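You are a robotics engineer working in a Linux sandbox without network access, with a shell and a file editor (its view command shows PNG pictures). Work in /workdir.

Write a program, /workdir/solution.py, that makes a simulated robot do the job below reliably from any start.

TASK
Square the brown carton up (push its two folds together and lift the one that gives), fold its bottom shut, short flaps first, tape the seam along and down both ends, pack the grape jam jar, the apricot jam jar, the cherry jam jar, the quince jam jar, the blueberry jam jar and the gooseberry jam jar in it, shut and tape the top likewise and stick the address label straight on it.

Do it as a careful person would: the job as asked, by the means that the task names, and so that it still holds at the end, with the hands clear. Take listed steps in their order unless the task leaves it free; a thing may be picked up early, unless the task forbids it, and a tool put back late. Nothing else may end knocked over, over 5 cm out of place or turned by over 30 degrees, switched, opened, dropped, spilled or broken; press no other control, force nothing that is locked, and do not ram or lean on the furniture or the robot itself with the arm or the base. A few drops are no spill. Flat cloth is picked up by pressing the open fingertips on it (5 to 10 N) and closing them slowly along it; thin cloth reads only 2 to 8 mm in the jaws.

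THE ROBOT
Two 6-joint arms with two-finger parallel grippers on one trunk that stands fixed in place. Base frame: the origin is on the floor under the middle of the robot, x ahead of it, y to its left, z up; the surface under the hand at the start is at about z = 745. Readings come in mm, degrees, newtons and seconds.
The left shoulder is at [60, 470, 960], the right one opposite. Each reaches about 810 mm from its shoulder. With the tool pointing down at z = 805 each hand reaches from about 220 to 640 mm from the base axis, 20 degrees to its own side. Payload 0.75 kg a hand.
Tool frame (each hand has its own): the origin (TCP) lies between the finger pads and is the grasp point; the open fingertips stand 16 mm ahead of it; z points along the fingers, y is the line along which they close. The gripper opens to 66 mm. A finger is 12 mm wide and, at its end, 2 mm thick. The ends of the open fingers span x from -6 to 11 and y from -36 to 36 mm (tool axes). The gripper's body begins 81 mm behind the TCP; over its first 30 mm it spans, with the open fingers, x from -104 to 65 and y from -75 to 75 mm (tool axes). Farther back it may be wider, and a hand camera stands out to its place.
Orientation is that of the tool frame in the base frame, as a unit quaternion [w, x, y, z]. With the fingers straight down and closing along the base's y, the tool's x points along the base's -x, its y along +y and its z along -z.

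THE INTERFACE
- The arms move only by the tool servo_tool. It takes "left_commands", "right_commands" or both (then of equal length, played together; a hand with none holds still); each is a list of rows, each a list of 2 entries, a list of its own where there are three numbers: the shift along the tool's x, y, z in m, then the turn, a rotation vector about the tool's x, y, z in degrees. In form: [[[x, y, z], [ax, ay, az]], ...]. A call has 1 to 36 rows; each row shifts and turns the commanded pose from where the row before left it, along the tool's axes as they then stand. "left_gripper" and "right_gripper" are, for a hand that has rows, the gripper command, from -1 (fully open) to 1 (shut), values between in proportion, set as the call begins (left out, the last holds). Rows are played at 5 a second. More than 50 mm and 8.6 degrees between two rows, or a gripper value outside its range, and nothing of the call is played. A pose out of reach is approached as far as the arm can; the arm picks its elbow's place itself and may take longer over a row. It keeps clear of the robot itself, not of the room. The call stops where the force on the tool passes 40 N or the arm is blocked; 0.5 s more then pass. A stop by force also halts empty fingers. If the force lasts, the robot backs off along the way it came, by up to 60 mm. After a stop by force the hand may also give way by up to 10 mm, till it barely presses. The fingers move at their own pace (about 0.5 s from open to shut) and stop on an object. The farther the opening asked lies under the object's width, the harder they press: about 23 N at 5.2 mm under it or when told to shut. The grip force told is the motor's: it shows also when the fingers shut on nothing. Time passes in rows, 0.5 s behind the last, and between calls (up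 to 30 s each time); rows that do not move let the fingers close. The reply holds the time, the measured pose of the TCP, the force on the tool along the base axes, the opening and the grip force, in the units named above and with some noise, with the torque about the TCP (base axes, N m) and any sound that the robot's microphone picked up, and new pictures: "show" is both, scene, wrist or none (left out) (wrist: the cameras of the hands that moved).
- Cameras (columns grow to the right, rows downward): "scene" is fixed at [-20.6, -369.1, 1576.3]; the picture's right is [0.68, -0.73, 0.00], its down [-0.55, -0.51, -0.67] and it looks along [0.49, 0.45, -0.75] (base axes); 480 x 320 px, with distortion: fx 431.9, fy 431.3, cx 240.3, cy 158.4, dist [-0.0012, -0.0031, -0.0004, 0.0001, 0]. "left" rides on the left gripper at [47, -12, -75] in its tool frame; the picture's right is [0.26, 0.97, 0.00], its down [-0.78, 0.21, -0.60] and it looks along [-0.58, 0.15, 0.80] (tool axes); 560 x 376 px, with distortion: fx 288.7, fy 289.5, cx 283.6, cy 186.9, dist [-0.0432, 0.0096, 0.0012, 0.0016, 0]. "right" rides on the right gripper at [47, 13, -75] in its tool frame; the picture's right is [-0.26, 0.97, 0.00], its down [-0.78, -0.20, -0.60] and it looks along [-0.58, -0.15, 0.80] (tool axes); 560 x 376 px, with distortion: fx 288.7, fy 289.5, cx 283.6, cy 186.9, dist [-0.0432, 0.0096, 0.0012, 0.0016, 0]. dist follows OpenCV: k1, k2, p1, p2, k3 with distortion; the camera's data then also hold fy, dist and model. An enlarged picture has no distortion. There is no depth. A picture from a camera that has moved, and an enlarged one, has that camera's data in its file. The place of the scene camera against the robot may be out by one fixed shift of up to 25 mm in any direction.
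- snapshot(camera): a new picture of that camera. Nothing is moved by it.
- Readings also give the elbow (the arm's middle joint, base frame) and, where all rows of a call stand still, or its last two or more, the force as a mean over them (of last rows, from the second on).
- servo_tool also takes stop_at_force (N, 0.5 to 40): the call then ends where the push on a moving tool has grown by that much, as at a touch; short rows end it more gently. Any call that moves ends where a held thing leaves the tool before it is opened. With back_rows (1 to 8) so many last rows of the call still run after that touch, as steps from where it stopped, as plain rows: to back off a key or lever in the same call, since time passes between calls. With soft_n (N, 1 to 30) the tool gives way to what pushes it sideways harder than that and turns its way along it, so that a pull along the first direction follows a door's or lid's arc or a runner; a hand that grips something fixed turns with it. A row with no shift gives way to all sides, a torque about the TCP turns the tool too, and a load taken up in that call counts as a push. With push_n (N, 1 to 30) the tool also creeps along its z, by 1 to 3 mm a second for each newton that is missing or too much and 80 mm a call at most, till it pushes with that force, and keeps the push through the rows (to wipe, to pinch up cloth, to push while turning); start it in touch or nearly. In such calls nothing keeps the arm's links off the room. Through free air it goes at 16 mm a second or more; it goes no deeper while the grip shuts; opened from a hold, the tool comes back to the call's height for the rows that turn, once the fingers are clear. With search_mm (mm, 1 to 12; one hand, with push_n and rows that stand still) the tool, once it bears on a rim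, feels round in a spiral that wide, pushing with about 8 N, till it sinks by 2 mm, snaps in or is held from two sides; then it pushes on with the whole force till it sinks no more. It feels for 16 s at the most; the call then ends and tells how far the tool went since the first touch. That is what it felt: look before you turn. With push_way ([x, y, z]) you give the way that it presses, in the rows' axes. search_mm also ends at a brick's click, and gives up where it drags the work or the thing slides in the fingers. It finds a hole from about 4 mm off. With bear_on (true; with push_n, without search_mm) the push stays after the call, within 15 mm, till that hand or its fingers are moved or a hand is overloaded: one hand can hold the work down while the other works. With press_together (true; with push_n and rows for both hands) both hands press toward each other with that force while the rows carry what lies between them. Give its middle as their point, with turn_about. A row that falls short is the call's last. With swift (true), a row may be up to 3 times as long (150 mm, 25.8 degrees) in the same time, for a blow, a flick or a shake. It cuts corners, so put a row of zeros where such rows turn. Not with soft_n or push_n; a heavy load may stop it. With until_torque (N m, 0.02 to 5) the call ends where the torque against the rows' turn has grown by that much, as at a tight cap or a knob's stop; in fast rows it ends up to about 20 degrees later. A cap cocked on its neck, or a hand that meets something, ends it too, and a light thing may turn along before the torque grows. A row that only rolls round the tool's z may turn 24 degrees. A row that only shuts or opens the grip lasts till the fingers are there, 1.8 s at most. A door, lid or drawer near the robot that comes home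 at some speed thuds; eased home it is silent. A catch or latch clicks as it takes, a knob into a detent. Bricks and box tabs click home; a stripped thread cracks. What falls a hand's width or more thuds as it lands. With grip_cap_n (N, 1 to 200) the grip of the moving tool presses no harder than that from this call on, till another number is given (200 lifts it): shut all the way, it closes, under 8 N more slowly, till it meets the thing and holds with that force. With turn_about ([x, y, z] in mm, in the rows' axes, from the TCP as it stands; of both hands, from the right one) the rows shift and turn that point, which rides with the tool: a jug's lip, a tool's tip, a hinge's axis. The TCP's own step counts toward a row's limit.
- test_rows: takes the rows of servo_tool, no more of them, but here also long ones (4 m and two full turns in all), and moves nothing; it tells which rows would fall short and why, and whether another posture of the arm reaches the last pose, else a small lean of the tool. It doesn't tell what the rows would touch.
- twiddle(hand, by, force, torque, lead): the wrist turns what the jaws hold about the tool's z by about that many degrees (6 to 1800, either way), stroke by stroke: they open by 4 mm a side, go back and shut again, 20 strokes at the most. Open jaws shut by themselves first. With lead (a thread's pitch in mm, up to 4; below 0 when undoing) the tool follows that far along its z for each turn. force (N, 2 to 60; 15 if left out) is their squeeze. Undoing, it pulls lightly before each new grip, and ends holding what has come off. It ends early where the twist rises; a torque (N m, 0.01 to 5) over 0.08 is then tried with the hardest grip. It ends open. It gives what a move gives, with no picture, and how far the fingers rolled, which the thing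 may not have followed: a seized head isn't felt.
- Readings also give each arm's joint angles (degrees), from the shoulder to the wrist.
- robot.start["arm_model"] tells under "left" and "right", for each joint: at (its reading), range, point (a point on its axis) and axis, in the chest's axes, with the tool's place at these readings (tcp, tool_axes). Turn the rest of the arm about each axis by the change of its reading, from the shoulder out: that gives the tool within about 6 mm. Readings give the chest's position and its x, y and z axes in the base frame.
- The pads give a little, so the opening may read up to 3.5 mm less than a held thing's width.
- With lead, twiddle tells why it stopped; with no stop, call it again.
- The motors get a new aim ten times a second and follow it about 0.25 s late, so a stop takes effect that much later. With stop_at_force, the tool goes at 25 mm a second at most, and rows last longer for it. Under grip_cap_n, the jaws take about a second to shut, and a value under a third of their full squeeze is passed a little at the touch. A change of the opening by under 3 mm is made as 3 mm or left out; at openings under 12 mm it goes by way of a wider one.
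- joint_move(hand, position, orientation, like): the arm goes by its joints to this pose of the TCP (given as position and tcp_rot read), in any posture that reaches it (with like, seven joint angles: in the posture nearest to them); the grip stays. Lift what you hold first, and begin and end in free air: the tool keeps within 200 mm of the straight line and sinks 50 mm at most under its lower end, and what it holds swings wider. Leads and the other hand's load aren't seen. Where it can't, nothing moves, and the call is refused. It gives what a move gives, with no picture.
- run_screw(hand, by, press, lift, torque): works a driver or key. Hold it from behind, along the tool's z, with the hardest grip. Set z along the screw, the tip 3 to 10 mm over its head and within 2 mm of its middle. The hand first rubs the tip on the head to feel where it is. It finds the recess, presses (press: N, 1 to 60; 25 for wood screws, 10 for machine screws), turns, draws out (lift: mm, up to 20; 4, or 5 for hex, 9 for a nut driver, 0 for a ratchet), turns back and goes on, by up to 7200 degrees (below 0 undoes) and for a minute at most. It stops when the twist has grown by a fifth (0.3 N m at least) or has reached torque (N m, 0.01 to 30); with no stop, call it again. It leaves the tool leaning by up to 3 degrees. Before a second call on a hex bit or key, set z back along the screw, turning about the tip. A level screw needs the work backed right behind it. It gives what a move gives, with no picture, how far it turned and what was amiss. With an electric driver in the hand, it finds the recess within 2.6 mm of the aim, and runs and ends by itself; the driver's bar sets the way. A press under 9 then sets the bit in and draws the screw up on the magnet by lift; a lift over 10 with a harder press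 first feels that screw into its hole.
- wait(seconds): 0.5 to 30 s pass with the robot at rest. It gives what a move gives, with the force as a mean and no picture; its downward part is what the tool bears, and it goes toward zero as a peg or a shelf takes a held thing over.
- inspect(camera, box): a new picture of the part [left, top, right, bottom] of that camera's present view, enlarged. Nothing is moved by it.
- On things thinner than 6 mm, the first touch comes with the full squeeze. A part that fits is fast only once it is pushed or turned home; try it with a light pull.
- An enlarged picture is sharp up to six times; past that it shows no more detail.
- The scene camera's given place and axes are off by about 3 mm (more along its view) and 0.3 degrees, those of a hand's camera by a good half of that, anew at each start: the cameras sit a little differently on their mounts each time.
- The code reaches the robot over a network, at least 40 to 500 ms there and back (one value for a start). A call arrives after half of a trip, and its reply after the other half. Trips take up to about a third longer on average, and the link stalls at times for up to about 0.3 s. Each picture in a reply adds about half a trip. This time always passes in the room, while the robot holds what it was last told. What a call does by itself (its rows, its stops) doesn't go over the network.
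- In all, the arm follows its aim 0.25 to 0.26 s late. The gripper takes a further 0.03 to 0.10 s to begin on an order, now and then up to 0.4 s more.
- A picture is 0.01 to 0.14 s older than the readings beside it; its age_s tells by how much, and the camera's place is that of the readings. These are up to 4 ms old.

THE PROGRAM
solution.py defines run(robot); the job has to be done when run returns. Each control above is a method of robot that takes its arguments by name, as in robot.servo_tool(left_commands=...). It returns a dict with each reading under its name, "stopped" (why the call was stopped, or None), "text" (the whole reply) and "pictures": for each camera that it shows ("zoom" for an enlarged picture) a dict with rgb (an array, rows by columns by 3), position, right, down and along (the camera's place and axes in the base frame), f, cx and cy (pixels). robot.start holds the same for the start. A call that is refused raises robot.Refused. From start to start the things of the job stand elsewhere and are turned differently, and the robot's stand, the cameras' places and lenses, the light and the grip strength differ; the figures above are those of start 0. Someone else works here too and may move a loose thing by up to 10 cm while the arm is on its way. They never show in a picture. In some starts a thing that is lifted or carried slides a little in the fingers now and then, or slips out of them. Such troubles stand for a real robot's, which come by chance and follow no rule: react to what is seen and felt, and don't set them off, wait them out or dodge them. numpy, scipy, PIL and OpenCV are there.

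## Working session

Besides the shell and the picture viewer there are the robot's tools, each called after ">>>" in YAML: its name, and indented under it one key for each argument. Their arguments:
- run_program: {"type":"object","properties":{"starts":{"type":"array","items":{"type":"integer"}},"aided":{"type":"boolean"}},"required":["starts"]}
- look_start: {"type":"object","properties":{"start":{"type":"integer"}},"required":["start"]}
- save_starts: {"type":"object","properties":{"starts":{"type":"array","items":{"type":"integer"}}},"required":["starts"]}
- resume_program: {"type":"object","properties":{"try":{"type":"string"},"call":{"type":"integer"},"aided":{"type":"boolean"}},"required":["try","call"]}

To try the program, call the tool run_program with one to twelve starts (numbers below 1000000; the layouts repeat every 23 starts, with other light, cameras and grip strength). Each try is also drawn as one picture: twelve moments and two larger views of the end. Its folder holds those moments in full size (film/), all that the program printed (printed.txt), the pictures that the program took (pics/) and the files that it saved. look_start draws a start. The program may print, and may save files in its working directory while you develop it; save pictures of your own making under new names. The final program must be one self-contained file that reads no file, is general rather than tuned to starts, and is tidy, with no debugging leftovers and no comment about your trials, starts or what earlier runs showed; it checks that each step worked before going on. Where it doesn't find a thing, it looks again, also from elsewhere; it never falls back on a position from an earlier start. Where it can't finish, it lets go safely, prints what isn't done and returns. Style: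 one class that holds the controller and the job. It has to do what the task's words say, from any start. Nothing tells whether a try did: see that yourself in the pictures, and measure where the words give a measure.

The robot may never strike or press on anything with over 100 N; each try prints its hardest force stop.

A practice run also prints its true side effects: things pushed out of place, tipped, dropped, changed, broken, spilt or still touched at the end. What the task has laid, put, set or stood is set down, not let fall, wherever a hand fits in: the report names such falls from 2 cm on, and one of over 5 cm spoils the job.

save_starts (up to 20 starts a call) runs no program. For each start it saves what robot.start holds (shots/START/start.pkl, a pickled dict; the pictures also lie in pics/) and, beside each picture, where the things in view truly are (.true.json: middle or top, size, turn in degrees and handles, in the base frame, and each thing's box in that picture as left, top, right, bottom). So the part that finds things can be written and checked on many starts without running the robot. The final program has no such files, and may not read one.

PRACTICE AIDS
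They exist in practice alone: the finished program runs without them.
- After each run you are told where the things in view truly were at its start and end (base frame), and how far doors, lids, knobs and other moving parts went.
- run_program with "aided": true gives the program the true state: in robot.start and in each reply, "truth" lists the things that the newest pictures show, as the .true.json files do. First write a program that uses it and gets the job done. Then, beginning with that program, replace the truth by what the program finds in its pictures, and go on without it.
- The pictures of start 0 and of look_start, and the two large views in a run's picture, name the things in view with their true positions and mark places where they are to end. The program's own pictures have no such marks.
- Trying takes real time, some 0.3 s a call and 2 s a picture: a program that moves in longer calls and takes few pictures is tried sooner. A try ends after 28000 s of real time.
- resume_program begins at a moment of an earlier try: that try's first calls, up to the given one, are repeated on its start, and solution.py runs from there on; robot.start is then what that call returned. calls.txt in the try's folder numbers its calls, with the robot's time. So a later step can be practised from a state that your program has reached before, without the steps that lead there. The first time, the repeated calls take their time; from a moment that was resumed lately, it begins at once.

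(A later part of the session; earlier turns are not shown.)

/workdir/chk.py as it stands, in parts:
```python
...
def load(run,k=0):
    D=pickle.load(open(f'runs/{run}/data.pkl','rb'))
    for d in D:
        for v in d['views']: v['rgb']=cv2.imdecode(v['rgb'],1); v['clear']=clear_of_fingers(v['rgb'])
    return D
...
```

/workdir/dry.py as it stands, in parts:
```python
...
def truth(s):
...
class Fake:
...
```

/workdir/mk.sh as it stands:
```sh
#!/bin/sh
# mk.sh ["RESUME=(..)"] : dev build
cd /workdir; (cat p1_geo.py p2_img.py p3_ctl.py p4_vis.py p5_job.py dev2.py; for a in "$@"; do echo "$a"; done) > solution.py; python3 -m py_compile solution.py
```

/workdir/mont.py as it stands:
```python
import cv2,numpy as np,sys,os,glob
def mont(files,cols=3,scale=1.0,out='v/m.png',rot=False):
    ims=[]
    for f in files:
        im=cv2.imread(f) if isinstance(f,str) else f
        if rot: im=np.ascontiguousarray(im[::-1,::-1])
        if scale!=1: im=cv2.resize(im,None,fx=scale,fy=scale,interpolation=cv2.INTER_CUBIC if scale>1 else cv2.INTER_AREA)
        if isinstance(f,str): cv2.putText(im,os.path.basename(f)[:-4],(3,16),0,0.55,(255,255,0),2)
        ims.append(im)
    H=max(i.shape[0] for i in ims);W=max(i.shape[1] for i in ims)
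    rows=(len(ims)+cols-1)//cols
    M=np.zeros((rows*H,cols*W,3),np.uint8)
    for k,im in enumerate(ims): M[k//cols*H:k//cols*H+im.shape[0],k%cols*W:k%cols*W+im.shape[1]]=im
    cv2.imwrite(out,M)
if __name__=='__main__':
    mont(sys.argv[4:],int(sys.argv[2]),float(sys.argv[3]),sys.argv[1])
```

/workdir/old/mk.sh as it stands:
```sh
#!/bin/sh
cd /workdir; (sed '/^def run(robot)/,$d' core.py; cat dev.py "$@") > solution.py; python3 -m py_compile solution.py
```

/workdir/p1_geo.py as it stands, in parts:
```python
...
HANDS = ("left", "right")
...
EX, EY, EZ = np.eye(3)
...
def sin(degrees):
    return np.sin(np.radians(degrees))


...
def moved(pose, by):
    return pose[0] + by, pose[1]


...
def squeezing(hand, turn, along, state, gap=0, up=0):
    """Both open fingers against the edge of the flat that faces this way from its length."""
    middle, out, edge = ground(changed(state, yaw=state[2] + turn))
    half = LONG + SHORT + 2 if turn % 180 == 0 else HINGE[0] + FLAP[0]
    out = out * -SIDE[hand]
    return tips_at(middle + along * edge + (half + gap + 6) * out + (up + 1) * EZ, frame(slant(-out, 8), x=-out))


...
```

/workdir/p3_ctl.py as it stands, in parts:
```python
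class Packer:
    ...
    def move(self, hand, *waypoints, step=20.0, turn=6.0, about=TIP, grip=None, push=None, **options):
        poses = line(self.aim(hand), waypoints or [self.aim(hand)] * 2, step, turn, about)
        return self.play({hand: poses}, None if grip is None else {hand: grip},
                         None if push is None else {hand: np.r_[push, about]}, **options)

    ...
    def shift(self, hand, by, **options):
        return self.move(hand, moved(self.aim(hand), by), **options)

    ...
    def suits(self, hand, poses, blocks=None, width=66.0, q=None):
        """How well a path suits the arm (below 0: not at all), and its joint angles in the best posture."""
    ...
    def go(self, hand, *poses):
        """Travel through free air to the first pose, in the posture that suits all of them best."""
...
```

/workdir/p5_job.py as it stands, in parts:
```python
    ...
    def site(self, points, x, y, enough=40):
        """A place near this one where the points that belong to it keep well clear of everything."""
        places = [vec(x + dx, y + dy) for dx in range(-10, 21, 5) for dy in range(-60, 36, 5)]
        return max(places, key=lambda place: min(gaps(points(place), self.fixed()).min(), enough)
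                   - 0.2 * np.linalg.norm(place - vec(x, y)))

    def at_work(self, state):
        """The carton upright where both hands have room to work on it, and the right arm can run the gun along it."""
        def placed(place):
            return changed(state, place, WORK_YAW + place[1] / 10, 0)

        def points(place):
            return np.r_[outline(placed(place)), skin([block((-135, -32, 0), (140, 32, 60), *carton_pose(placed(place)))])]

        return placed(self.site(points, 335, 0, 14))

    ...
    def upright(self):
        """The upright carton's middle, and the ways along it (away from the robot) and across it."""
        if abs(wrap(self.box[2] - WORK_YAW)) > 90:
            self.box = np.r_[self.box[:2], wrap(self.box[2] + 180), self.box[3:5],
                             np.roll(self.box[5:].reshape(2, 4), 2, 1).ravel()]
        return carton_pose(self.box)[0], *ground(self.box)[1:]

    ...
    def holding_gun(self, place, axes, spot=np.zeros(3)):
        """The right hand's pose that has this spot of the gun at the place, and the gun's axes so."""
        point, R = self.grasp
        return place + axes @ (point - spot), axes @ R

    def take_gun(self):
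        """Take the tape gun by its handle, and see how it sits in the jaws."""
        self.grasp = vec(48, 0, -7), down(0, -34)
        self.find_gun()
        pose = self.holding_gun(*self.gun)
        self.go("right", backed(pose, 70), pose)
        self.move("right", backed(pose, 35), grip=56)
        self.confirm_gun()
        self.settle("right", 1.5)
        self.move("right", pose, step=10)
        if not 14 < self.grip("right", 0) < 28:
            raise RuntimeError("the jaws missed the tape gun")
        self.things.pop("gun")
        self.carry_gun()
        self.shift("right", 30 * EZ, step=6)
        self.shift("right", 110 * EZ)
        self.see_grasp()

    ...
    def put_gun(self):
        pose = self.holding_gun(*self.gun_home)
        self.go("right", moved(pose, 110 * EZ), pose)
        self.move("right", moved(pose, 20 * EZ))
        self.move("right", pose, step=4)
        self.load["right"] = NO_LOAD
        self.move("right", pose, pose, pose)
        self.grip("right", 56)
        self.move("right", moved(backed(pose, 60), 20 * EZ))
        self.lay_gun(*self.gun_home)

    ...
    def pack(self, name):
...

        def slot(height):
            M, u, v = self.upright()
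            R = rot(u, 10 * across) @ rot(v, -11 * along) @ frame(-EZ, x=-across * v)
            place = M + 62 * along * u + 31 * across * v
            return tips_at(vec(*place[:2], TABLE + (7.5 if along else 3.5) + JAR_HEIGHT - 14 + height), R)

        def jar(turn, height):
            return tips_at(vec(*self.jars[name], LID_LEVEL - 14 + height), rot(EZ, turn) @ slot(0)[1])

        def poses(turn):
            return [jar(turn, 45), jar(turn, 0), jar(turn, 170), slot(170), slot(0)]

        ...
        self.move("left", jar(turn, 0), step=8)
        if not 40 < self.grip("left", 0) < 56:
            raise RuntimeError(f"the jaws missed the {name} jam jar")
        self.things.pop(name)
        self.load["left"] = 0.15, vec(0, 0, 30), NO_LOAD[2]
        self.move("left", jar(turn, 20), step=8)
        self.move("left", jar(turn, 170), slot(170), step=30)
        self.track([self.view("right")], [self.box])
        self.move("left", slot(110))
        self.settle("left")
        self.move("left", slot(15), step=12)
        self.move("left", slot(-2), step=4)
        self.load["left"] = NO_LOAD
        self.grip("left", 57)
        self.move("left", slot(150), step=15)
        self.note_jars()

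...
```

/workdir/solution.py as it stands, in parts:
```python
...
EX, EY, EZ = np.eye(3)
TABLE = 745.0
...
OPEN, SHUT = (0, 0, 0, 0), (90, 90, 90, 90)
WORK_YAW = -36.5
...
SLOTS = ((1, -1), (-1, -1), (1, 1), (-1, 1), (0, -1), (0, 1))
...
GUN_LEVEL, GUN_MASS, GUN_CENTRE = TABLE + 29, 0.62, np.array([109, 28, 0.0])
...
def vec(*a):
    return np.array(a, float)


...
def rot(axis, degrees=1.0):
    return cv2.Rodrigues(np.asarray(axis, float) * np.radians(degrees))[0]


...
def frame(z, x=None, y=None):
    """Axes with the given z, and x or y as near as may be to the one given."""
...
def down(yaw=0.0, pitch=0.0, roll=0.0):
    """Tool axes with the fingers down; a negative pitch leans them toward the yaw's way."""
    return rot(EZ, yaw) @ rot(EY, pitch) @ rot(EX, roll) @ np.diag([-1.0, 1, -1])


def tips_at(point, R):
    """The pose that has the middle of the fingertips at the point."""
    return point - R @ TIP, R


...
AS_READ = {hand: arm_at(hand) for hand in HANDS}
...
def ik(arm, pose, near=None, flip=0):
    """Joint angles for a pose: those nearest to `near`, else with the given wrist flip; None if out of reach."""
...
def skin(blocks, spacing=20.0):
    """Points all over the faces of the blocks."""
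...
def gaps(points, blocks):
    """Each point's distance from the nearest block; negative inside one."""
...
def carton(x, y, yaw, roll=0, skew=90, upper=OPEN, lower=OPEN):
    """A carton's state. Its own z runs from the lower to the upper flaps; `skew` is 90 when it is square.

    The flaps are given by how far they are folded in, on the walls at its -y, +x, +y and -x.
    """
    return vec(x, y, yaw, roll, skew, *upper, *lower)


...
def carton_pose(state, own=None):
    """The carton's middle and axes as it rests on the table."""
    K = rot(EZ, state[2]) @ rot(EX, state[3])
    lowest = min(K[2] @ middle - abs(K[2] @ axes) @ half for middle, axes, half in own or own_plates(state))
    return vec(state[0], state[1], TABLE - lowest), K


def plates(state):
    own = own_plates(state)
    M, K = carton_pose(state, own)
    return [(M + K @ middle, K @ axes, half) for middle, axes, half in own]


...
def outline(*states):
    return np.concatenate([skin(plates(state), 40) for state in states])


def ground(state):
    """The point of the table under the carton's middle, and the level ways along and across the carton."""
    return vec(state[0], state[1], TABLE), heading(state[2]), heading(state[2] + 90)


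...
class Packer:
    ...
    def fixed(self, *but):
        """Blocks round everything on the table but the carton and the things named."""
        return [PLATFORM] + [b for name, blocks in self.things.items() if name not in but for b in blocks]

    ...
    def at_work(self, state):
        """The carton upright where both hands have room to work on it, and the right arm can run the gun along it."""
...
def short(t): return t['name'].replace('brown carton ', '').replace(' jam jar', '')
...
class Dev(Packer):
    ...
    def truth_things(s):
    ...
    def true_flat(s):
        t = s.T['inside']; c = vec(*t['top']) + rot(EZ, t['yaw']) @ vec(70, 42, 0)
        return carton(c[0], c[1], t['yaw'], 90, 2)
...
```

```bash
cd /workdir && mkdir -p truth && cat > mktruth.py <<'EOF'
import pickle,glob,json,numpy as np
import solution as S
def rundir(k): return 'runs/101_start4' if k==4 else f'runs/113_start{k}' if k<12 else f'runs/114_start{k}'
if __name__=='__main__':
  for k in range(23):
    T={}
    for f in glob.glob(f'shots/{k}/pics/*.true.json'):
        for t in json.load(open(f))['things']: T[S.short(t)]=t
    D=pickle.load(open(rundir(k)+'/data.pkl','rb'))
    for v in D[0]['views']: T.update(v['truth'])
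    pickle.dump(T,open(f'truth/{k}.pkl','wb'))
    need=['label feeder','jam jar board','jam parcel leaflet','red tape gun','address label','inside',*S.JARS]
    b=T['jam jar board'];g=T['red tape gun'];l=T.get('jam parcel leaflet',{});t=T['inside'];c=S.vec(*t['top'])+S.rot(S.EZ,t['yaw'])@S.vec(70,42,0)
    print(k,[n for n in need if n not in T],'flat',c[:2].round(),t['yaw'],'board',b['centre'][:2],b['yaw'],'feeder',T['label feeder']['centre'][:2],T['label feeder']['yaw'],'gun',g['handles'][0][:2],g['yaw'],'leaf',l.get('centre'),l.get('yaw'))
EOF
./mk.sh && python3 mktruth.py && python3 -c "
import pickle;T=pickle.load(open('truth/0.pkl','rb'));print(list(T));print(T['grape']);print(T['address label']);print(T['red tape gun']);print(T['jam parcel leaflet']);print(T['jam jar board']);print(T['label feeder'])"
```

```text
0 [] flat [404.  46.] 10.0 board [412.0, 316.0] -167.0 feeder [515.0, -284.0] -91.0 gun [286.0, -465.0] -11.0 leaf [720.0, -51.0, 878.0] -89.0
1 ['jam parcel leaflet'] flat [375. -17.] 11.0 board [476.0, 420.0] 128.0 feeder [467.0, -215.0] -96.0 gun [316.0, -455.0] 6.0 leaf None None
2 ['jam parcel leaflet'] flat [373. -57.] 1.0 board [488.0, 353.0] -69.0 feeder [431.0, -243.0] -79.0 gun [306.0, -483.0] -8.0 leaf None None
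3 ['jam parcel leaflet'] flat [410. -46.] -17.0 board [320.0, 320.0] 92.0 feeder [510.0, -318.0] -103.0 gun [314.0, -540.0] 3.0 leaf None None
4 [] flat [387.  37.] 0.0 board [446.0, 382.0] 118.0 feeder [469.0, -175.0] -87.0 gun [268.0, -425.0] -7.0 leaf [691.0, -8.0, 878.0] -90.0
5 [] flat [367. -88.] -3.0 board [343.0, 227.0] -71.0 feeder [433.0, -301.0] -122.0 gun [253.0, -508.0] -1.0 leaf [679.0, -31.0, 878.0] -102.0
6 [] flat [386.  58.] -70.0 board [434.0, 436.0] 59.0 feeder [492.0, -175.0] -91.0 gun [307.0, -339.0] 0.0 leaf [719.0, 9.0, 878.0] -93.0
7 ['jam parcel leaflet'] flat [459.  42.] -23.0 board [522.0, 390.0] -100.0 feeder [541.0, -202.0] -123.0 gun [325.0, -428.0] 4.0 leaf None None
8 [] flat [391.  54.] -2.0 board [470.0, 428.0] 6.0 feeder [447.0, -204.0] -81.0 gun [286.0, -413.0] -20.0 leaf [703.0, 2.0, 878.0] -88.0
9 [] flat [338.  43.] -94.0 board [453.0, 393.0] -125.0 feeder [483.0, -227.0] -81.0 gun [269.0, -477.0] 16.0 leaf [723.0, -33.0, 878.0] -91.0
10 ['jam parcel leaflet'] flat [451.  22.] -6.0 board [444.0, 297.0] -95.0 feeder [479.0, -183.0] -103.0 gun [256.0, -394.0] -5.0 leaf None None
11 ['jam parcel leaflet'] flat [377.  61.] 13.0 board [425.0, 357.0] 28.0 feeder [499.0, -209.0] -107.0 gun [306.0, -460.0] 7.0 leaf None None
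12 ['jam parcel leaflet'] flat [414. -62.] 10.0 board [481.0, 351.0] 154.0 feeder [511.0, -257.0] -81.0 gun [309.0, -484.0] 11.0 leaf None None
13 ['jam parcel leaflet'] flat [ 453. -102.] -7.0 board [482.0, 224.0] -123.0 feeder [561.0, -358.0] -97.0 gun [302.0, -552.0] -6.0 leaf None None
14 ['jam parcel leaflet'] flat [ 447. -146.] 8.0 board [471.0, 237.0] 135.0 feeder [478.0, -360.0] -95.0 gun [298.0, -545.0] -17.0 leaf None None
15 ['jam parcel leaflet'] flat [ 419. -100.] -6.0 board [406.0, 256.0] -27.0 feeder [451.0, -365.0] -74.0 gun [268.0, -545.0] -3.0 leaf None None
16 ['jam parcel leaflet'] flat [440. -27.] 1.0 board [373.0, 378.0] 108.0 feeder [475.0, -240.0] -68.0 gun [310.0, -430.0] -11.0 leaf None None
17 ['jam parcel leaflet'] flat [470. -19.] 11.0 board [557.0, 334.0] 87.0 feeder [594.0, -234.0] -96.0 gun [400.0, -411.0] -8.0 leaf None None
18 ['jam parcel leaflet'] flat [375.  19.] 10.0 board [381.0, 411.0] 122.0 feeder [467.0, -215.0] -106.0 gun [257.0, -452.0] 7.0 leaf None None
19 ['jam parcel leaflet'] flat [399.  17.] 89.0 board [500.0, 370.0] 116.0 feeder [510.0, -235.0] -90.0 gun [337.0, -402.0] 0.0 leaf None None
20 ['jam parcel leaflet'] flat [450. -75.] -10.0 board [448.0, 297.0] 89.0 feeder [503.0, -308.0] -92.0 gun [337.0, -491.0] 5.0 leaf None None
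21 ['jam parcel leaflet'] flat [465. -49.] 3.0 board [468.0, 189.0] -89.0 feeder [494.0, -269.0] -96.0 gun [313.0, -481.0] -10.0 leaf None None
22 ['jam parcel leaflet'] flat [448. -94.] 1.0 board [434.0, 275.0] 162.0 feeder [550.0, -319.0] -77.0 gun [316.0, -510.0] -17.0 leaf None None
['brown carton', 'grape', 'inside', 'apricot', 'cherry', 'quince', 'blueberry', 'gooseberry', 'address label', 'left bottom flap', 'left wall', 'front bottom flap', 'left top flap', 'back bottom flap', 'back wall', 'front top flap', 'jam jar board', 'red tape gun', 'label feeder', 'back top flap', 'jam parcel leaflet']
{'name': 'grape jam jar', 'centre': [436.0, 412.0, 783.0], 'size': [50.0, 50.0, 57.0], 'yaw': -159.0, 'tilt': 0, 'foot_top_z': [755.0, 812.0]}
{'name': 'address label', 'centre': [489.0, -284.0, 820.0], 'size': [76.0, 114.0, 0.0], 'yaw': -91.0, 'tilt': 0, 'foot_top_z': [819.0, 821.0]}
{'name': 'red tape gun', 'centre': [381.0, -466.0, 774.0], 'size': [307.0, 125.0, 58.0], 'yaw': -11.0, 'tilt': 0, 'foot_top_z': [745.0, 803.0], 'handles': [[286.0, -465.0, 774.0]]}
{'name': 'jam parcel leaflet', 'centre': [720.0, -51.0, 878.0], 'size': [420.0, 193.0, 265.0], 'yaw': -89.0, 'tilt': 0, 'foot_top_z': [745.0, 1010.0]}
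{'name': 'jam jar board', 'centre': [412.0, 316.0, 750.0], 'size': [180.0, 270.0, 10.0], 'yaw': -167.0, 'tilt': 0, 'foot_top_z': [745.0, 755.0]}
{'name': 'label feeder', 'centre': [515.0, -284.0, 782.0], 'size': [120.0, 118.0, 75.0], 'yaw': -91.0, 'tilt': 0, 'foot_top_z': [745.0, 820.0]}
```

```bash
cd /workdir && time timeout 570 python3 dry.py 2>&1 | cut -c1-200
```

```text
0 FAIL packing the cherry jam jar: RuntimeError("the left hand can't reach its place") pack:1475/go:816 calls 252 11s
1 FAIL shutting and taping its bottom: RuntimeError("the right hand can't reach its place") close_end:1367/tape_end:1372/put_gun:1301/go:816 calls 172 5s
2 FAIL shutting and taping its bottom: RuntimeError("the right hand can't reach its place") close_end:1367/tape_end:1372/put_gun:1301/go:816 calls 171 12s
3 FAIL packing the cherry jam jar: RuntimeError("the left hand can't reach its place") pack:1475/go:816 calls 234 7s
4 ok calls 417 9s
5 FAIL opening the carton: RuntimeError('the hands have no room round the flat carton') open_up:1028/lay_out:966/slide:1011/way_to_slide:1007 calls 24 25s
6 ok calls 438 22s
7 FAIL shutting and taping its bottom: RuntimeError("the right hand can't reach its place") close_end:1367/tape_end:1372/put_gun:1301/go:816 calls 172 4s
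8 FAIL packing the cherry jam jar: RuntimeError("the left hand can't reach its place") pack:1475/go:816 calls 241 18s
9 FAIL opening the carton: RuntimeError('the hands have no room round the flat carton') open_up:1028/lay_out:966/slide:1011/way_to_slide:1007 calls 24 14s
10 ok calls 418 8s
11 FAIL shutting and taping its bottom: RuntimeError("the right hand can't reach its place") close_end:1367/tape_end:1372/put_gun:1301/go:816 calls 162 4s
12 FAIL packing the cherry jam jar: RuntimeError("the left hand can't reach its place") pack:1475/go:816 calls 244 9s
13 FAIL packing the cherry jam jar: RuntimeError("the left hand can't reach its place") pack:1475/go:816 calls 246 7s
14 FAIL shutting and taping its bottom: RuntimeError("the right hand can't reach its place") close_end:1367/tape_end:1372/put_gun:1301/go:816 calls 182 7s
15 FAIL packing the cherry jam jar: RuntimeError("the left hand can't reach its place") pack:1475/go:816 calls 244 17s
16 FAIL packing the cherry jam jar: RuntimeError("the left hand can't reach its place") pack:1475/go:816 calls 241 7s
17 FAIL packing the cherry jam jar: RuntimeError("the left hand can't reach its place") pack:1475/go:816 calls 244 6s
18 FAIL shutting and taping its bottom: RuntimeError("the right hand can't reach its place") close_end:1367/tape_end:1372/put_gun:1301/go:816 calls 171 4s
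19 FAIL opening the carton: RuntimeError('the hands have no room round the flat carton') open_up:1028/lay_out:966/slide:1011/way_to_slide:1007 calls 24 13s
20 FAIL packing the cherry jam jar: RuntimeError("the left hand can't reach its place") pack:1475/go:816 calls 245 6s
21 FAIL packing the grape jam jar: RuntimeError("the left hand can't reach its place") pack:1475/go:816 calls 219 14s
22 FAIL packing the cherry jam jar: RuntimeError("the left hand can't reach its place") pack:1475/go:816 calls 245 14s
real	2m3.803s
user	3m59.257s
sys	0m0.351s
```

```bash
cd /workdir && cat > t4.py <<'EOF'
import pickle,numpy as np
from solution import *
arm=AS_READ['right']
for k in range(23):
    T=pickle.load(open(f'truth/{k}.pkl','rb')); t=T['red tape gun']; P,A=vec(*t['handles'][0][:2],GUN_LEVEL),rot(EZ,t['yaw'])
    o=[]
    for pitch in (34,36.5):
        p,R=P+A@vec(48,0,-7),A@down(0,-pitch)
        o.append([max((ik(arm,(p+h*EZ,R),flip=f) for f in (0,1)),key=margin).round() for h in (0,60,110)])
    print(k,P[:2],t['yaw'],*o[1])
EOF
python3 t4.py
```

```text
0 [ 286. -465.] -11.0 [  7.  18. 161.  18. -35.  -1.] [   7.   -4.  161. -138.   16.  154.] [  7. -19. 158. -60.  12.  74.]
1 [ 316. -455.] 6.0 [  2.  18. 155.  -4. -30.   1.] [  2.   0. 155. -11. -12.   7.] [  2. -13. 153.  28.   5. -31.]
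2 [ 306. -483.] -8.0 [ -1.  18. 157.   8. -32.  -1.] [ -1.  -1. 157.  19. -13. -13.] [ -1. -15. 154. -44.   6.  49.]
3 [ 314. -540.] 3.0 [-22.  19. 153. -31. -29.   7.] [ -22.    2.  153.  119.   17. -141.] [-22. -11. 150.  66.  16. -86.]
4 [ 268. -425.] -7.0 [ 21.  18. 162.  28. -37.   0.] [  21.   -5.  163. -122.   19.  146.] [ 21. -21. 159. -63.  18.  85.]
5 [ 253. -508.] -1.0 [-17.  18. 166. -14. -41.  -2.] [ -17.   -9.  166.  145.   16. -159.] [-17. -26. 163.  50.  12. -62.]
6 [ 307. -339.] 0.0 [ 37.  20. 148.  49. -28. -15.] [ 37.   4. 148. -99.  21. 131.] [ 37.  -7. 146. -65.  23.  94.]
7 [ 325. -428.] 4.0 [ 11.  19. 153.   9. -28.  -2.] [ 11.   2. 153.  21. -11. -15.] [ 11. -11. 150. -45.   6.  50.]
8 [ 286. -413.] -20.0 [ 27.  18. 156.  53. -33.  -7.] [ 27.  -1. 157. -95.  26. 136.] [ 27. -14. 154. -64.  29. 101.]
9 [ 269. -477.] 16.0 [-11.  18. 163. -26. -37.  -1.] [ -11.   -6.  163.  124.   19. -148.] [-11. -22. 160.  62.  18. -83.]
10 [ 256. -394.] -5.0 [ 33.  18. 162.  38. -36.  -0.] [  33.   -5.  162. -108.   23.  142.] [ 33. -21. 159. -63.  24.  94.]
11 [ 306. -460.] 7.0 [  0.  18. 157.  -7. -32.   1.] [  0.  -1. 157. -18. -13.  12.] [  0. -15. 154.  42.   6. -48.]
12 [ 309. -484.] 11.0 [ -9.  18. 156. -23. -31.   4.] [  -9.   -1.  156.  131.   15. -148.] [ -9. -14. 153.  64.  13. -80.]
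13 [ 302. -552.] -6.0 [-23.  18. 155. -21. -30.   4.] [ -23.    0.  155.  135.   15. -150.] [-23. -13. 152.  63.  12. -77.]
14 [ 298. -545.] -17.0 [-18.  18. 156.  -1. -31.   0.] [-18.  -1. 157.  -2. -12.   1.] [-18. -14. 154.   6.   4.  -6.]
15 [ 268. -545.] -3.0 [-27.  18. 161. -25. -35.   1.] [ -27.   -4.  161.  127.   18. -148.] [-27. -19. 158.  63.  16. -82.]
16 [ 310. -430.] -11.0 [ 17.  19. 155.  33. -31.  -6.] [  17.    0.  155. -117.   18.  141.] [ 17. -12. 152. -66.  17.  88.]
17 [ 400. -411.] -8.0 [ 14.  24. 136.  43. -19. -23.] [  14.   12.  136. -100.   13.  118.] [ 14.   3. 134. -57.  16.  74.]
18 [ 257. -452.] 7.0 [  4.  18. 166.  -3. -41.  -0.] [  4.  -9. 167.  -7. -15.   4.] [  4. -26. 163.  13.   7. -16.]
19 [ 337. -402.] 0.0 [ 18.  20. 149.  25. -26.  -8.] [  18.    4.  149. -127.   13.  142.] [ 18.  -7. 147. -63.  12.  77.]
20 [ 337. -491.] 5.0 [ -7.  19. 151. -17. -27.   5.] [ -7.   3. 151. -38. -12.  27.] [ -7.  -9. 148.  58.   9. -68.]
21 [ 313. -481.] -10.0 [  0.  18. 156.  12. -31.  -2.] [  0.  -0. 156.  29. -13. -20.] [  0. -13. 153. -54.   8.  63.]
22 [ 316. -510.] -17.0 [ -6.  19. 154.  13. -30.  -3.] [ -6.   0. 155.  31. -13. -22.] [ -6. -12. 152. -56.   8.  65.]
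```

```bash
cd /workdir && cat > t4.py <<'EOF'
import pickle,numpy as np
from solution import *
arm=AS_READ['left']
for y in (0,-30,-60,30):
  box=carton(335,y,WORK_YAW+y/10,lower=SHUT); M=carton_pose(box)[0]; _,u,v=ground(box)
  for along,across in SLOTS:
    R = rot(u, 10 * across) @ rot(v, -11 * along) @ frame(-EZ, x=-across * v)
    place = M + 62 * along * u + 31 * across * v
    print(y,along,across,*[ik(arm,tips_at(vec(*place[:2], TABLE + 50+h), R)).round() for h in (0,170)])
EOF
python3 t4.py
```

```text
0 1 -1 [ 59.  53.  54.   6.  59. -69.] [ 59.  51.  24.   5.  90. -66.]
0 -1 -1 [ 60.  44.  71.  14.  72. -73.] [ 60.  36.  53.  14.  97. -66.]
0 1 1 [ 59.  54.  53. -14.  68. 116.] [ 59.  53.  20. -14.  99. 109.]
0 -1 1 [ 61.  45.  70.  -4.  79. 117.] [ 61.  37.  52.  -5. 106. 115.]
0 0 -1 [ 59.  48.  63.  10.  65. -71.] [ 59.  42.  41.   9.  93. -66.]
0 0 1 [ 60.  49.  62. -10.  74. 117.] [ 60.  43.  39.  -9. 101. 112.]
--
24-- Opening lever (mm) = 82*theta - 0.59*(A contact above hinge) - 0.41*(B contact above hinge); flap edges at A are flush (inset ~2), slot 5mm.
25:- Sliding flat by 2-hand squeeze on long edges (open fingers, lean 12, camera side in) WORKS; finger +x side reaches 11mm (not 6) -> contact 5mm early. Jar board (and probably feeder) are LOOSE.
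26-## context 3
27-- Touch test (031): fingertip spans tool x -3..+9 (centre +3), z=+16; vision calibration z off by ~3mm -> touch table. Vertical: 3N/mm after ~3mm dead band; 16mm over-command = force stop 48N.
28-- CORRECTION: runs 030/032 failed because the hook's OTHER finger lay on the back wall (needs tilt>=12). Lever(mm)=82*th - lossA - lossB; loss = 0.59*h on short walls (A top, B bottom), 0.41*h on long walls (h = contact off hinge line).
29-- Joint softness deg/Nm [.65,.17,.145,.51,.41,1]; play(pushes={hand:F}) feeds the force forward.
30-- Free-air height is only good to +-3..5mm (settle's trim makes it worse after reversals) -> always use mechanical references (press on table). Hinge-line squeeze at yaw 0 too marginal (033).
31-- PLAN P3: right hand pins front flap's 3mm ledge (narrow side, lean 18), left hooks B to ~110; release; pinch + pin -> shift, overbend, flip.
--
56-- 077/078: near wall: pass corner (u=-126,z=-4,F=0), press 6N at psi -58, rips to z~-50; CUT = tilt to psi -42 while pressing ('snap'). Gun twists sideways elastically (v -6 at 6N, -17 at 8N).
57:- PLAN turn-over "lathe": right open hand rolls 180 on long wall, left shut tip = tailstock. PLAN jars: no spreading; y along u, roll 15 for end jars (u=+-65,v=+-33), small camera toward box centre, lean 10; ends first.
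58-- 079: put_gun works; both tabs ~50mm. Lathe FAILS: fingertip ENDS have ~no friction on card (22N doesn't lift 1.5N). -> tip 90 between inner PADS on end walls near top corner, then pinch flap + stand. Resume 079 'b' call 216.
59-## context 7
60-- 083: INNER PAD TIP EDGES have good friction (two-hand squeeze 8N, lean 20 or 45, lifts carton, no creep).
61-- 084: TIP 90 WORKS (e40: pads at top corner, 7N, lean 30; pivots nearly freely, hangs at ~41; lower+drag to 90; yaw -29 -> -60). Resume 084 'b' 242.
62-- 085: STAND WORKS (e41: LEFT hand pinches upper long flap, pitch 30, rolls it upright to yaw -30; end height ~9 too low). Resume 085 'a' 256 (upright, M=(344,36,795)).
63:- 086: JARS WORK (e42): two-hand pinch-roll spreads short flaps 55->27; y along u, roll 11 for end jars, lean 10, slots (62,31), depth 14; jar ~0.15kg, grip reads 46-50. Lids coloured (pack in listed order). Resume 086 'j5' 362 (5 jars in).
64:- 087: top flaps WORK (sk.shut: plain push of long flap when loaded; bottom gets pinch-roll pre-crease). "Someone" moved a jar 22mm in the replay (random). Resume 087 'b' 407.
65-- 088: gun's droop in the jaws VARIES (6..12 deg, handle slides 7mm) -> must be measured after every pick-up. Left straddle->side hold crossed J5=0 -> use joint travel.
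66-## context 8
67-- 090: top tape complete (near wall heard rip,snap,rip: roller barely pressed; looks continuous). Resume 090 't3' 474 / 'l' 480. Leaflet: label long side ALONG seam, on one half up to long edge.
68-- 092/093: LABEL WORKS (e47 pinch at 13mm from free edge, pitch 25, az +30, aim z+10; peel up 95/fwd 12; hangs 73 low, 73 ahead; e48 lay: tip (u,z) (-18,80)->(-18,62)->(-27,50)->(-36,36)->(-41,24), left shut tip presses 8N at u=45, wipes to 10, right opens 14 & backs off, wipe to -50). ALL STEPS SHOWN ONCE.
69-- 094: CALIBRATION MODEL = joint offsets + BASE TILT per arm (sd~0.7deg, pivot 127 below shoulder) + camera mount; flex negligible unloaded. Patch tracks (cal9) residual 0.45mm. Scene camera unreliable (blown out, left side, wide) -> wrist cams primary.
70-## context 10Traceback (most recent call last):
  File "/workdir/t4.py", line 9, in <module>
    print(y,along,across,*[ik(arm,tips_at(vec(*place[:2], TABLE + 50+h), R)).round() for h in (0,170)])
                           ^^^^^^^^^^^^^^^^^^^^^^^^^^^^^^^^^^^^^^^^^^^^^^^^^^^^^^^
AttributeError: 'NoneType' object has no attribute 'round'
```

```bash
cd /workdir && cat > t4.py <<'EOF'
import pickle,numpy as np,dry,os
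from solution import *
arm=AS_READ['left']
for x,y in ((335,20),(335,0),(335,-15),(335,-30),(325,-30),(325,-45)):
  box=carton(x,y,WORK_YAW+y/10,lower=SHUT); M=carton_pose(box)[0]; _,u,v=ground(box); o=[]
  for along,across in SLOTS[0:4:2]:
    R = rot(u, 10 * across) @ rot(v, -11 * along) @ frame(-EZ, x=-across * v)
    for a,h in ((0,170),(62,110),(62,60),(62,0)):
      place = M + a * along * u + 31 * across * v
      q=ik(arm,tips_at(vec(*place[:2], TABLE + 50+h), R)); o.append(None if q is None else (int(q[2]),int(q[4])))
  print(x,y,o)
os.chdir('/tmp')
for k in range(23):
    f=dry.Fake(k); b=Dev(f); f.b=b; b.T=dry.truth(k); b.truth_things(); s=b.at_work(carton(0,0,0)); print(k,s[:3],round(gaps(outline(s),b.fixed()).min()),end=' | ')
EOF
python3 t4.py
```

```text
335 20 [(67, 70), (52, 70), (58, 62), (62, 54), (66, 80), (51, 79), (57, 71), (61, 63)]
335 0 [(61, 73), (42, 75), (49, 67), (53, 59), (60, 82), (41, 83), (48, 75), (52, 67)]
335 -15 [(55, 75), (32, 80), (41, 71), (46, 62), (54, 84), (29, 88), (39, 79), (45, 71)]
335 -30 [(49, 78), None, (29, 76), (37, 67), (48, 87), None, (27, 85), (35, 75)]
325 -30 [(51, 77), (20, 86), (34, 74), (40, 65), (50, 86), None, (32, 82), (39, 73)]
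325 -45 [(44, 80), None, None, (28, 71), (42, 89), None, None, (25, 80)]
0 [335.    0.  -36.5] 26 | 1 [335.    0.  -36.5] 26 | 2 [335.    0.  -36.5] 26 | 3 [335.    0.  -36.5] 26 | 4 [335.    0.  -36.5] 24 | 5 [340. -15. -38.] 14 | 6 [335.    0.  -36.5] 26 | 7 [335.    0.  -36.5] 26 | 8 [335.    0.  -36.5] 26 | 9 [335.    0.  -36.5] 26 | 10 [335.    0.  -36.5] 26 | 11 [335.    0.  -36.5] 26 | 12 [335.    0.  -36.5] 26 | 13 [335.    0.  -36.5] 26 | 14 [335.    0.  -36.5] 26 | 15 [335.    0.  -36.5] 26 | 16 [335.    0.  -36.5] 26 | 17 [335.    0.  -36.5] 26 | 18 [335.    0.  -36.5] 26 | 19 [335.    0.  -36.5] 26 | 20 [335.    0.  -36.5] 26 | 21 [325.  -5. -37.] 14 | 22 [335.    0.  -36.5] 26 | 
```

```bash
cd /workdir && python3 - <<'EOF'
import re
s=open('p5_job.py').read()
s=s.replace("return placed(self.site(points, 335, 0, 14))","return placed(self.site(points, 335, 10, 14))")
s=s.replace('''        def slot(height):
            M, u, v = self.upright()
            R = rot(u, 10 * across) @ rot(v, -11 * along) @ frame(-EZ, x=-across * v)
            place = M + 62 * along * u + 31 * across * v
''','''        def slot(height):
            M, u, v = self.upright()
            R = rot(u, 10 * across) @ rot(v, -11 * along) @ frame(-EZ, x=-across * v)
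            place = M + np.interp(height, (105, 170), (62, 0)) * along * u + 31 * across * v
''')
s=s.replace("jar(turn, 170), slot(170), slot(0)]","jar(turn, 170), slot(170), slot(105), slot(0)]")
s=s.replace('''self.move("left", slot(110))''','''self.move("left", slot(105))''')
s=s.replace('''self.move("left", slot(150), step=15)''','''self.move("left", slot(105), slot(150), step=15)''')
s=s.replace('''        self.shift("right", 30 * EZ, step=6)
        self.shift("right", 110 * EZ)
''','''        self.shift("right", 30 * EZ, step=6)
        self.move("right", self.raising_gun(*self.gun))
''')
s=s.replace('''    def take_gun(self):''','''    def raising_gun(self, place, axes):
        """The pose that holds the gun above this place with its nose up, which keeps the wrist from going straight."""
        return self.holding_gun(place + 70 * EZ, axes @ rot(EY, -18))

    def take_gun(self):''')
s=s.replace('''        self.go("right", moved(pose, 110 * EZ), pose)
        self.move("right", moved(pose, 20 * EZ))
''','''        self.go("right", self.raising_gun(*self.gun_home), moved(pose, 25 * EZ), pose)
        self.move("right", moved(pose, 25 * EZ))
''')
open('p5_job.py','w').write(s)
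EOF
./mk.sh; time timeout 570 python3 dry.py 2>&1 | cut -c1-200 | grep -v ' ok '; grep -h GOAL /tmp/dry/{5,9,19}/log.txt; for k in $(seq 0 22); do echo "$k: $(grep -hE 'GOAL|WAY' /tmp/dry/$k/log.txt | cut -c1-150| head -2 | tr '\n' ' ')"; done
```

```text
0 FAIL packing the apricot jam jar: RuntimeError("the left hand can't reach its place") pack:1479/go:816 calls 239 9s
1 FAIL packing the apricot jam jar: RuntimeError("the left hand can't reach its place") pack:1479/go:816 calls 230 6s
2 FAIL packing the apricot jam jar: RuntimeError("the left hand can't reach its place") pack:1479/go:816 calls 229 12s
3 FAIL packing the apricot jam jar: RuntimeError("the left hand can't reach its place") pack:1479/go:816 calls 220 6s
4 FAIL packing the apricot jam jar: RuntimeError("the left hand can't reach its place") pack:1479/go:816 calls 228 6s
5 FAIL opening the carton: RuntimeError('the hands have no room round the flat carton') open_up:1028/lay_out:966/slide:1011/way_to_slide:1007 calls 24 28s
6 FAIL packing the apricot jam jar: RuntimeError("the left hand can't reach its place") pack:1479/go:816 calls 249 21s
7 FAIL packing the apricot jam jar: RuntimeError("the left hand can't reach its place") pack:1479/go:816 calls 230 6s
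8 FAIL packing the apricot jam jar: RuntimeError("the left hand can't reach its place") pack:1479/go:816 calls 228 19s
9 FAIL opening the carton: RuntimeError('the hands have no room round the flat carton') open_up:1028/lay_out:966/slide:1011/way_to_slide:1007 calls 24 16s
10 FAIL packing the apricot jam jar: RuntimeError("the left hand can't reach its place") pack:1479/go:816 calls 228 6s
11 FAIL packing the apricot jam jar: RuntimeError("the left hand can't reach its place") pack:1479/go:816 calls 221 5s
12 FAIL packing the apricot jam jar: RuntimeError("the left hand can't reach its place") pack:1479/go:816 calls 230 9s
13 FAIL packing the apricot jam jar: RuntimeError("the left hand can't reach its place") pack:1479/go:816 calls 232 6s
14 FAIL packing the apricot jam jar: RuntimeError("the left hand can't reach its place") pack:1479/go:816 calls 240 10s
15 FAIL packing the apricot jam jar: RuntimeError("the left hand can't reach its place") pack:1479/go:816 calls 230 17s
16 FAIL packing the apricot jam jar: RuntimeError("the left hand can't reach its place") pack:1479/go:816 calls 228 7s
17 FAIL packing the apricot jam jar: RuntimeError("the left hand can't reach its place") pack:1479/go:816 calls 232 7s
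18 FAIL packing the apricot jam jar: RuntimeError("the left hand can't reach its place") pack:1479/go:816 calls 228 6s
19 FAIL opening the carton: RuntimeError('the hands have no room round the flat carton') open_up:1028/lay_out:966/slide:1011/way_to_slide:1007 calls 24 14s
20 FAIL packing the apricot jam jar: RuntimeError("the left hand can't reach its place") pack:1479/go:816 calls 231 6s
21 FAIL packing the apricot jam jar: RuntimeError("the left hand can't reach its place") pack:1479/go:816 calls 231 15s
22 FAIL packing the apricot jam jar: RuntimeError("the left hand can't reach its place") pack:1479/go:816 calls 232 14s
GOAL [368. -95.   0.] -11
GOAL [367.4  49.8   5. ] 10
GOAL [367.4  49.8   5. ] 10
0: GOAL [367.4  29.8   5. ] 9 WAY 329 11 [([376.0, 18.0, 2.0], (90, 100, 100)), ([362.0, 32.0, 2.0], (90, -70, -70))] 
1: GOAL [367.4  49.8   5. ] 10 WAY 74 7 [([361.0, 53.0, 3.0], (90, 66, 100))] 
2: GOAL [367.4  69.8   5. ] 9 WAY 75 11 [([373.0, 69.0, 1.0], (90, 100, 100))] 
3: GOAL [367.4 -49.8  -5. ] 10 
4: GOAL [367.4  49.8   5. ] 10 WAY 68 2 [([373.0, 51.0, 8.0], (90, 66, 100))] 
5: GOAL [368. -95.   0.] -11 
6: GOAL [367.4  59.8   5. ] 10 WAY 25169 44 [([414.0, 142.0, -38.0], (90, 32, 32)), ([400.0, 156.0, -30.0], (90, 66, 66)), ([372.0, 58.0, 2.0], (90, -70, -104))] 
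7: GOAL [367.4  49.8   5. ] 10 WAY 107 16 [([361.0, 56.0, 1.0], (90, -2, -2))] 
8: GOAL [367.4  49.8   5. ] 6 WAY 68 2 [([363.0, 54.0, 6.0], (90, -70, -70))] 
9: GOAL [367.4  49.8   5. ] 10 
10: GOAL [367.4  49.8   5. ] 10 WAY 112 12 [([367.0, 50.0, 2.0], (90, 100, 100))] 
11: GOAL [367.4  59.8   5. ] 10 
12: GOAL [367.4  49.8   5. ] 10 WAY 75 16 [([372.0, 50.0, 2.0], (90, 100, 100))] 
13: GOAL [368. -55.   0.] 9 WAY 72 11 [([369.0, -60.0, 1.0], (90, -2, -2))] 
14: GOAL [368. -75.   0.] 11 WAY 272 19 [([391.0, -90.0, 8.0], (90, 100, 134)), ([363.0, -76.0, 0.0], (90, -70, -104))] 
15: GOAL [ 381.4 -109.8   -5. ] 5 WAY 69 3 [([377.0, -114.0, -6.0], (90, -2, -2))] 
16: GOAL [367.4  49.8   5. ] 10 WAY 298 15 [([398.0, 29.0, 9.0], (90, 100, 134)), ([370.0, 43.0, 9.0], (90, -70, -70))] 
17: GOAL [367.4  49.8   5. ] 10 WAY 79 17 [([372.0, 51.0, 3.0], (90, 32, 32))] 
18: GOAL [367.4  49.8   5. ] 10 WAY 70 3 [([361.0, 47.0, 2.0], (90, 66, 100))] 
19: GOAL [367.4  49.8   5. ] 10 
20: GOAL [368. -55.   0.] 9 WAY 72 9 [([366.0, -61.0, -2.0], (90, 66, 66))] 
21: GOAL [367.4 -49.8  -5. ] 0 WAY 557 22 [([381.0, -49.0, 3.0], (90, 100, 100)), ([367.0, -49.0, -5.0], (90, 100, 66))] 
22: GOAL [ 367.4 -109.8   -5. ] 10 WAY 72 7 [([364.0, -108.0, -7.0], (90, 32, 32))] 
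real	2m8.687s
user	4m9.217s
sys	0m0.346s
```

```bash
cd /workdir && sed -i 's/place = M + np.interp(height, (105, 170), (62, 0)) \* along \* u/place = M + min(62 * along, np.interp(height, (105, 170), (62, 0))) * u/' p5_job.py && ./mk.sh && cat > t5.py <<'EOF'
import pickle,numpy as np,dry,os,sys
from solution import *
from mont import mont
def draw(b,extra=()):
    im=np.full((300,560,3),255,np.uint8); px=lambda p:np.c_[280-p[:,1]*.45,330-p[:,0]*.45].astype(np.int32)
    for blocks,c in ((b.fixed(),(0,0,0)),(plates(b.box),(0,0,255)),(extra,(0,160,0))):
        for bl in blocks: cv2.polylines(im,[cv2.convexHull(px(skin([bl],500)))],True,c,1)
    return im
def make(k):
    os.chdir('/tmp'); f=dry.Fake(k); b=Dev(f); f.b=b; b.T=dry.truth(k); b.truth_things(); b.box=b.true_flat(); os.chdir('/workdir'); return b
if __name__=='__main__':
  ims=[]
  for k in (5,6,9,19,21,15):
    im=draw(make(k)); cv2.putText(im,str(k),(5,20),0,.7,(255,0,0),2); ims.append(im)
  mont(ims,2)
EOF
python3 t5.py
```

```text
(no output)
```

View /workdir/v/m.png

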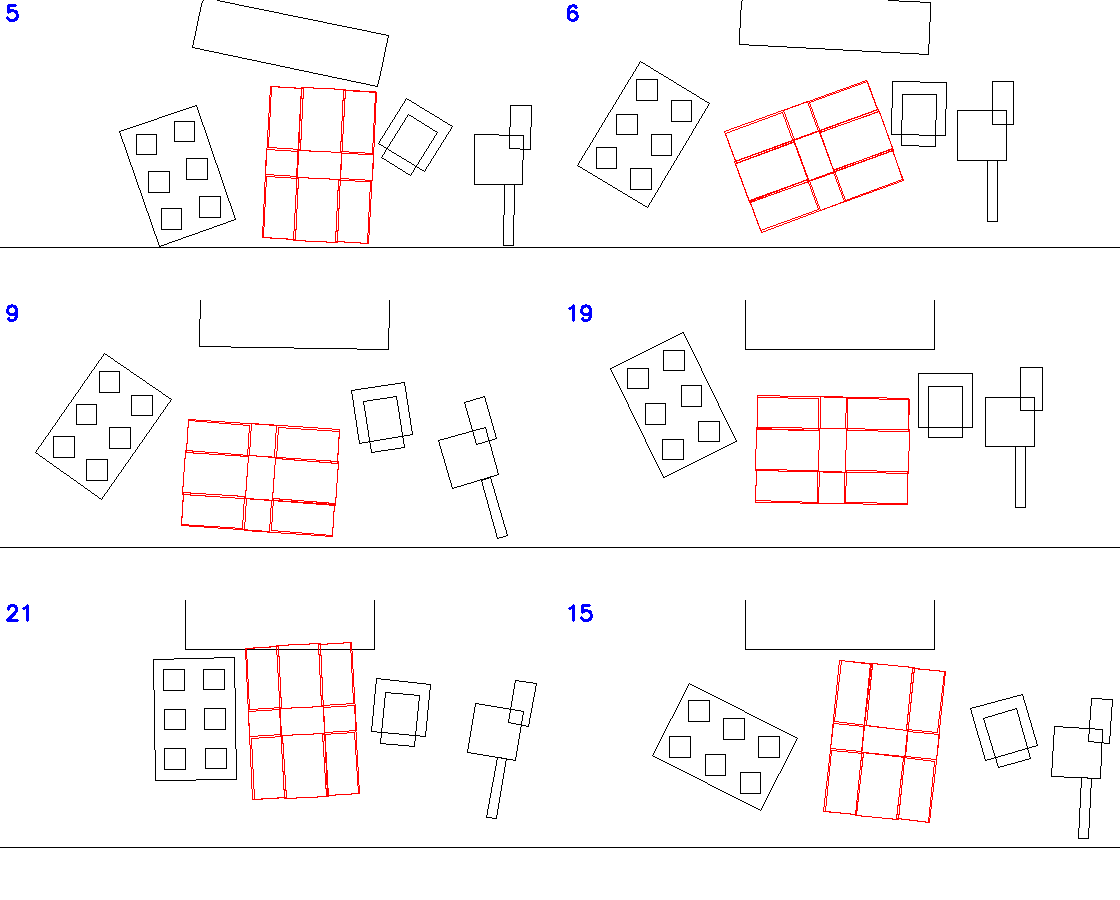

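```bash
cd /workdir && cat > t6.py <<'EOF'
from t5 import *
for k,path in ((9,[(338,43,-94),(360,70,-80),(370,80,-65),(370,80,-50),(370,70,-35),(370,60,-20)]),(19,[(399,17,89),(370,40,80),(360,50,65),(360,50,50),(360,50,35),(360,50,20)])):
  b=make(k)
  for x,y,yaw in path:
    st=carton(x,y,yaw,90,2); o=[]
    for facing in (0,90,180,270):
        if sin(yaw+facing)<.1: continue
        al=(-70,-36,0,36,70) if facing%180==0 else (-104,-70,-36,0,36,70,104)
        o.append((facing,[[round(b.suits(h,[squeezing(h,facing,a,st,6)])[0]) for a in al] for h in HANDS]))
    print(k,x,y,yaw,round(gaps(outline(st),b.fixed()).min()),*o)
EOF
python3 t6.py
```

```text
9 338 43 -94 30 (180, [[23, 34, 40, 36, 19], [-15, -3, 20, 25, -4]])
9 360 70 -80 25 (90, [[-999, -999, -999, -5, 12, 23, 20], [6, 5, -1, -7, -12, -18, -999]]) (180, [[8, 24, 32, 25, -4], [25, 26, 25, 25, 33]])
9 370 80 -65 24 (90, [[-999, -999, -4, 15, 28, 15, 10], [6, 6, 6, -2, -12, -24, -32]]) (180, [[8, 26, 21, -4, -26], [-17, 10, 26, 26, 26]])
9 370 80 -50 22 (90, [[-999, -2, 17, 31, 34, 34, 19], [14, 21, 6, 6, -9, -28, -32]]) (180, [[10, -9, -14, -31, -32], [-999, -999, -4, 17, 0]])
9 370 70 -35 22 (90, [[-1, 18, 32, 34, 34, 34, 34], [-8, -18, -16, -6, -4, -19, -32]]) (180, [[-2, -13, -32, -32, -32], [-999, -999, -999, -999, 1]])
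9 370 60 -20 22 (90, [[20, 33, 34, 34, 37, 38, 41], [10, 27, 20, 10, 0, -10, -20]]) (180, [[-22, -32, -32, -32, -32], [-999, -999, -999, -999, -999]])
19 399 17 89 22 (0, [[17, 19, 20, 15, 36], [-26, -26, -4, 8, 30]])
19 370 40 80 25 (0, [[7, 7, 9, 7, 20], [-9, 2, 26, 35, 2]]) (90, [[6, 6, 6, 3, -3, -9, -14], [-999, -999, -999, -999, -999, -999, -4]])
19 360 50 65 19 (0, [[19, 4, -3, 9, -3], [21, 10, -3, -16, -15]]) (90, [[6, 6, 4, -8, -22, -32, -32], [-999, -999, -999, -999, -17, 10, 5]])
19 360 50 50 10 (0, [[6, 23, 8, -12, -4], [-9, 0, -15, -32, -32]]) (90, [[-11, 3, 6, -4, -18, -32, -32], [-999, -999, -999, -7, 16, 26, 26]])
19 360 50 35 -4 (0, [[-999, -8, 14, 24, -5], [-5, -22, -32, -32, -34]]) (90, [[6, 8, -5, -20, -9, -28, -32], [-999, -999, -1, 19, 26, 26, 26]])
19 360 50 20 22 (0, [[-999, -999, -999, 2, 17], [-32, -32, -32, -32, -32]]) (90, [[1, 7, 33, 34, 11, -5, -32], [-999, 7, 22, 26, 26, 35, 48]])
```

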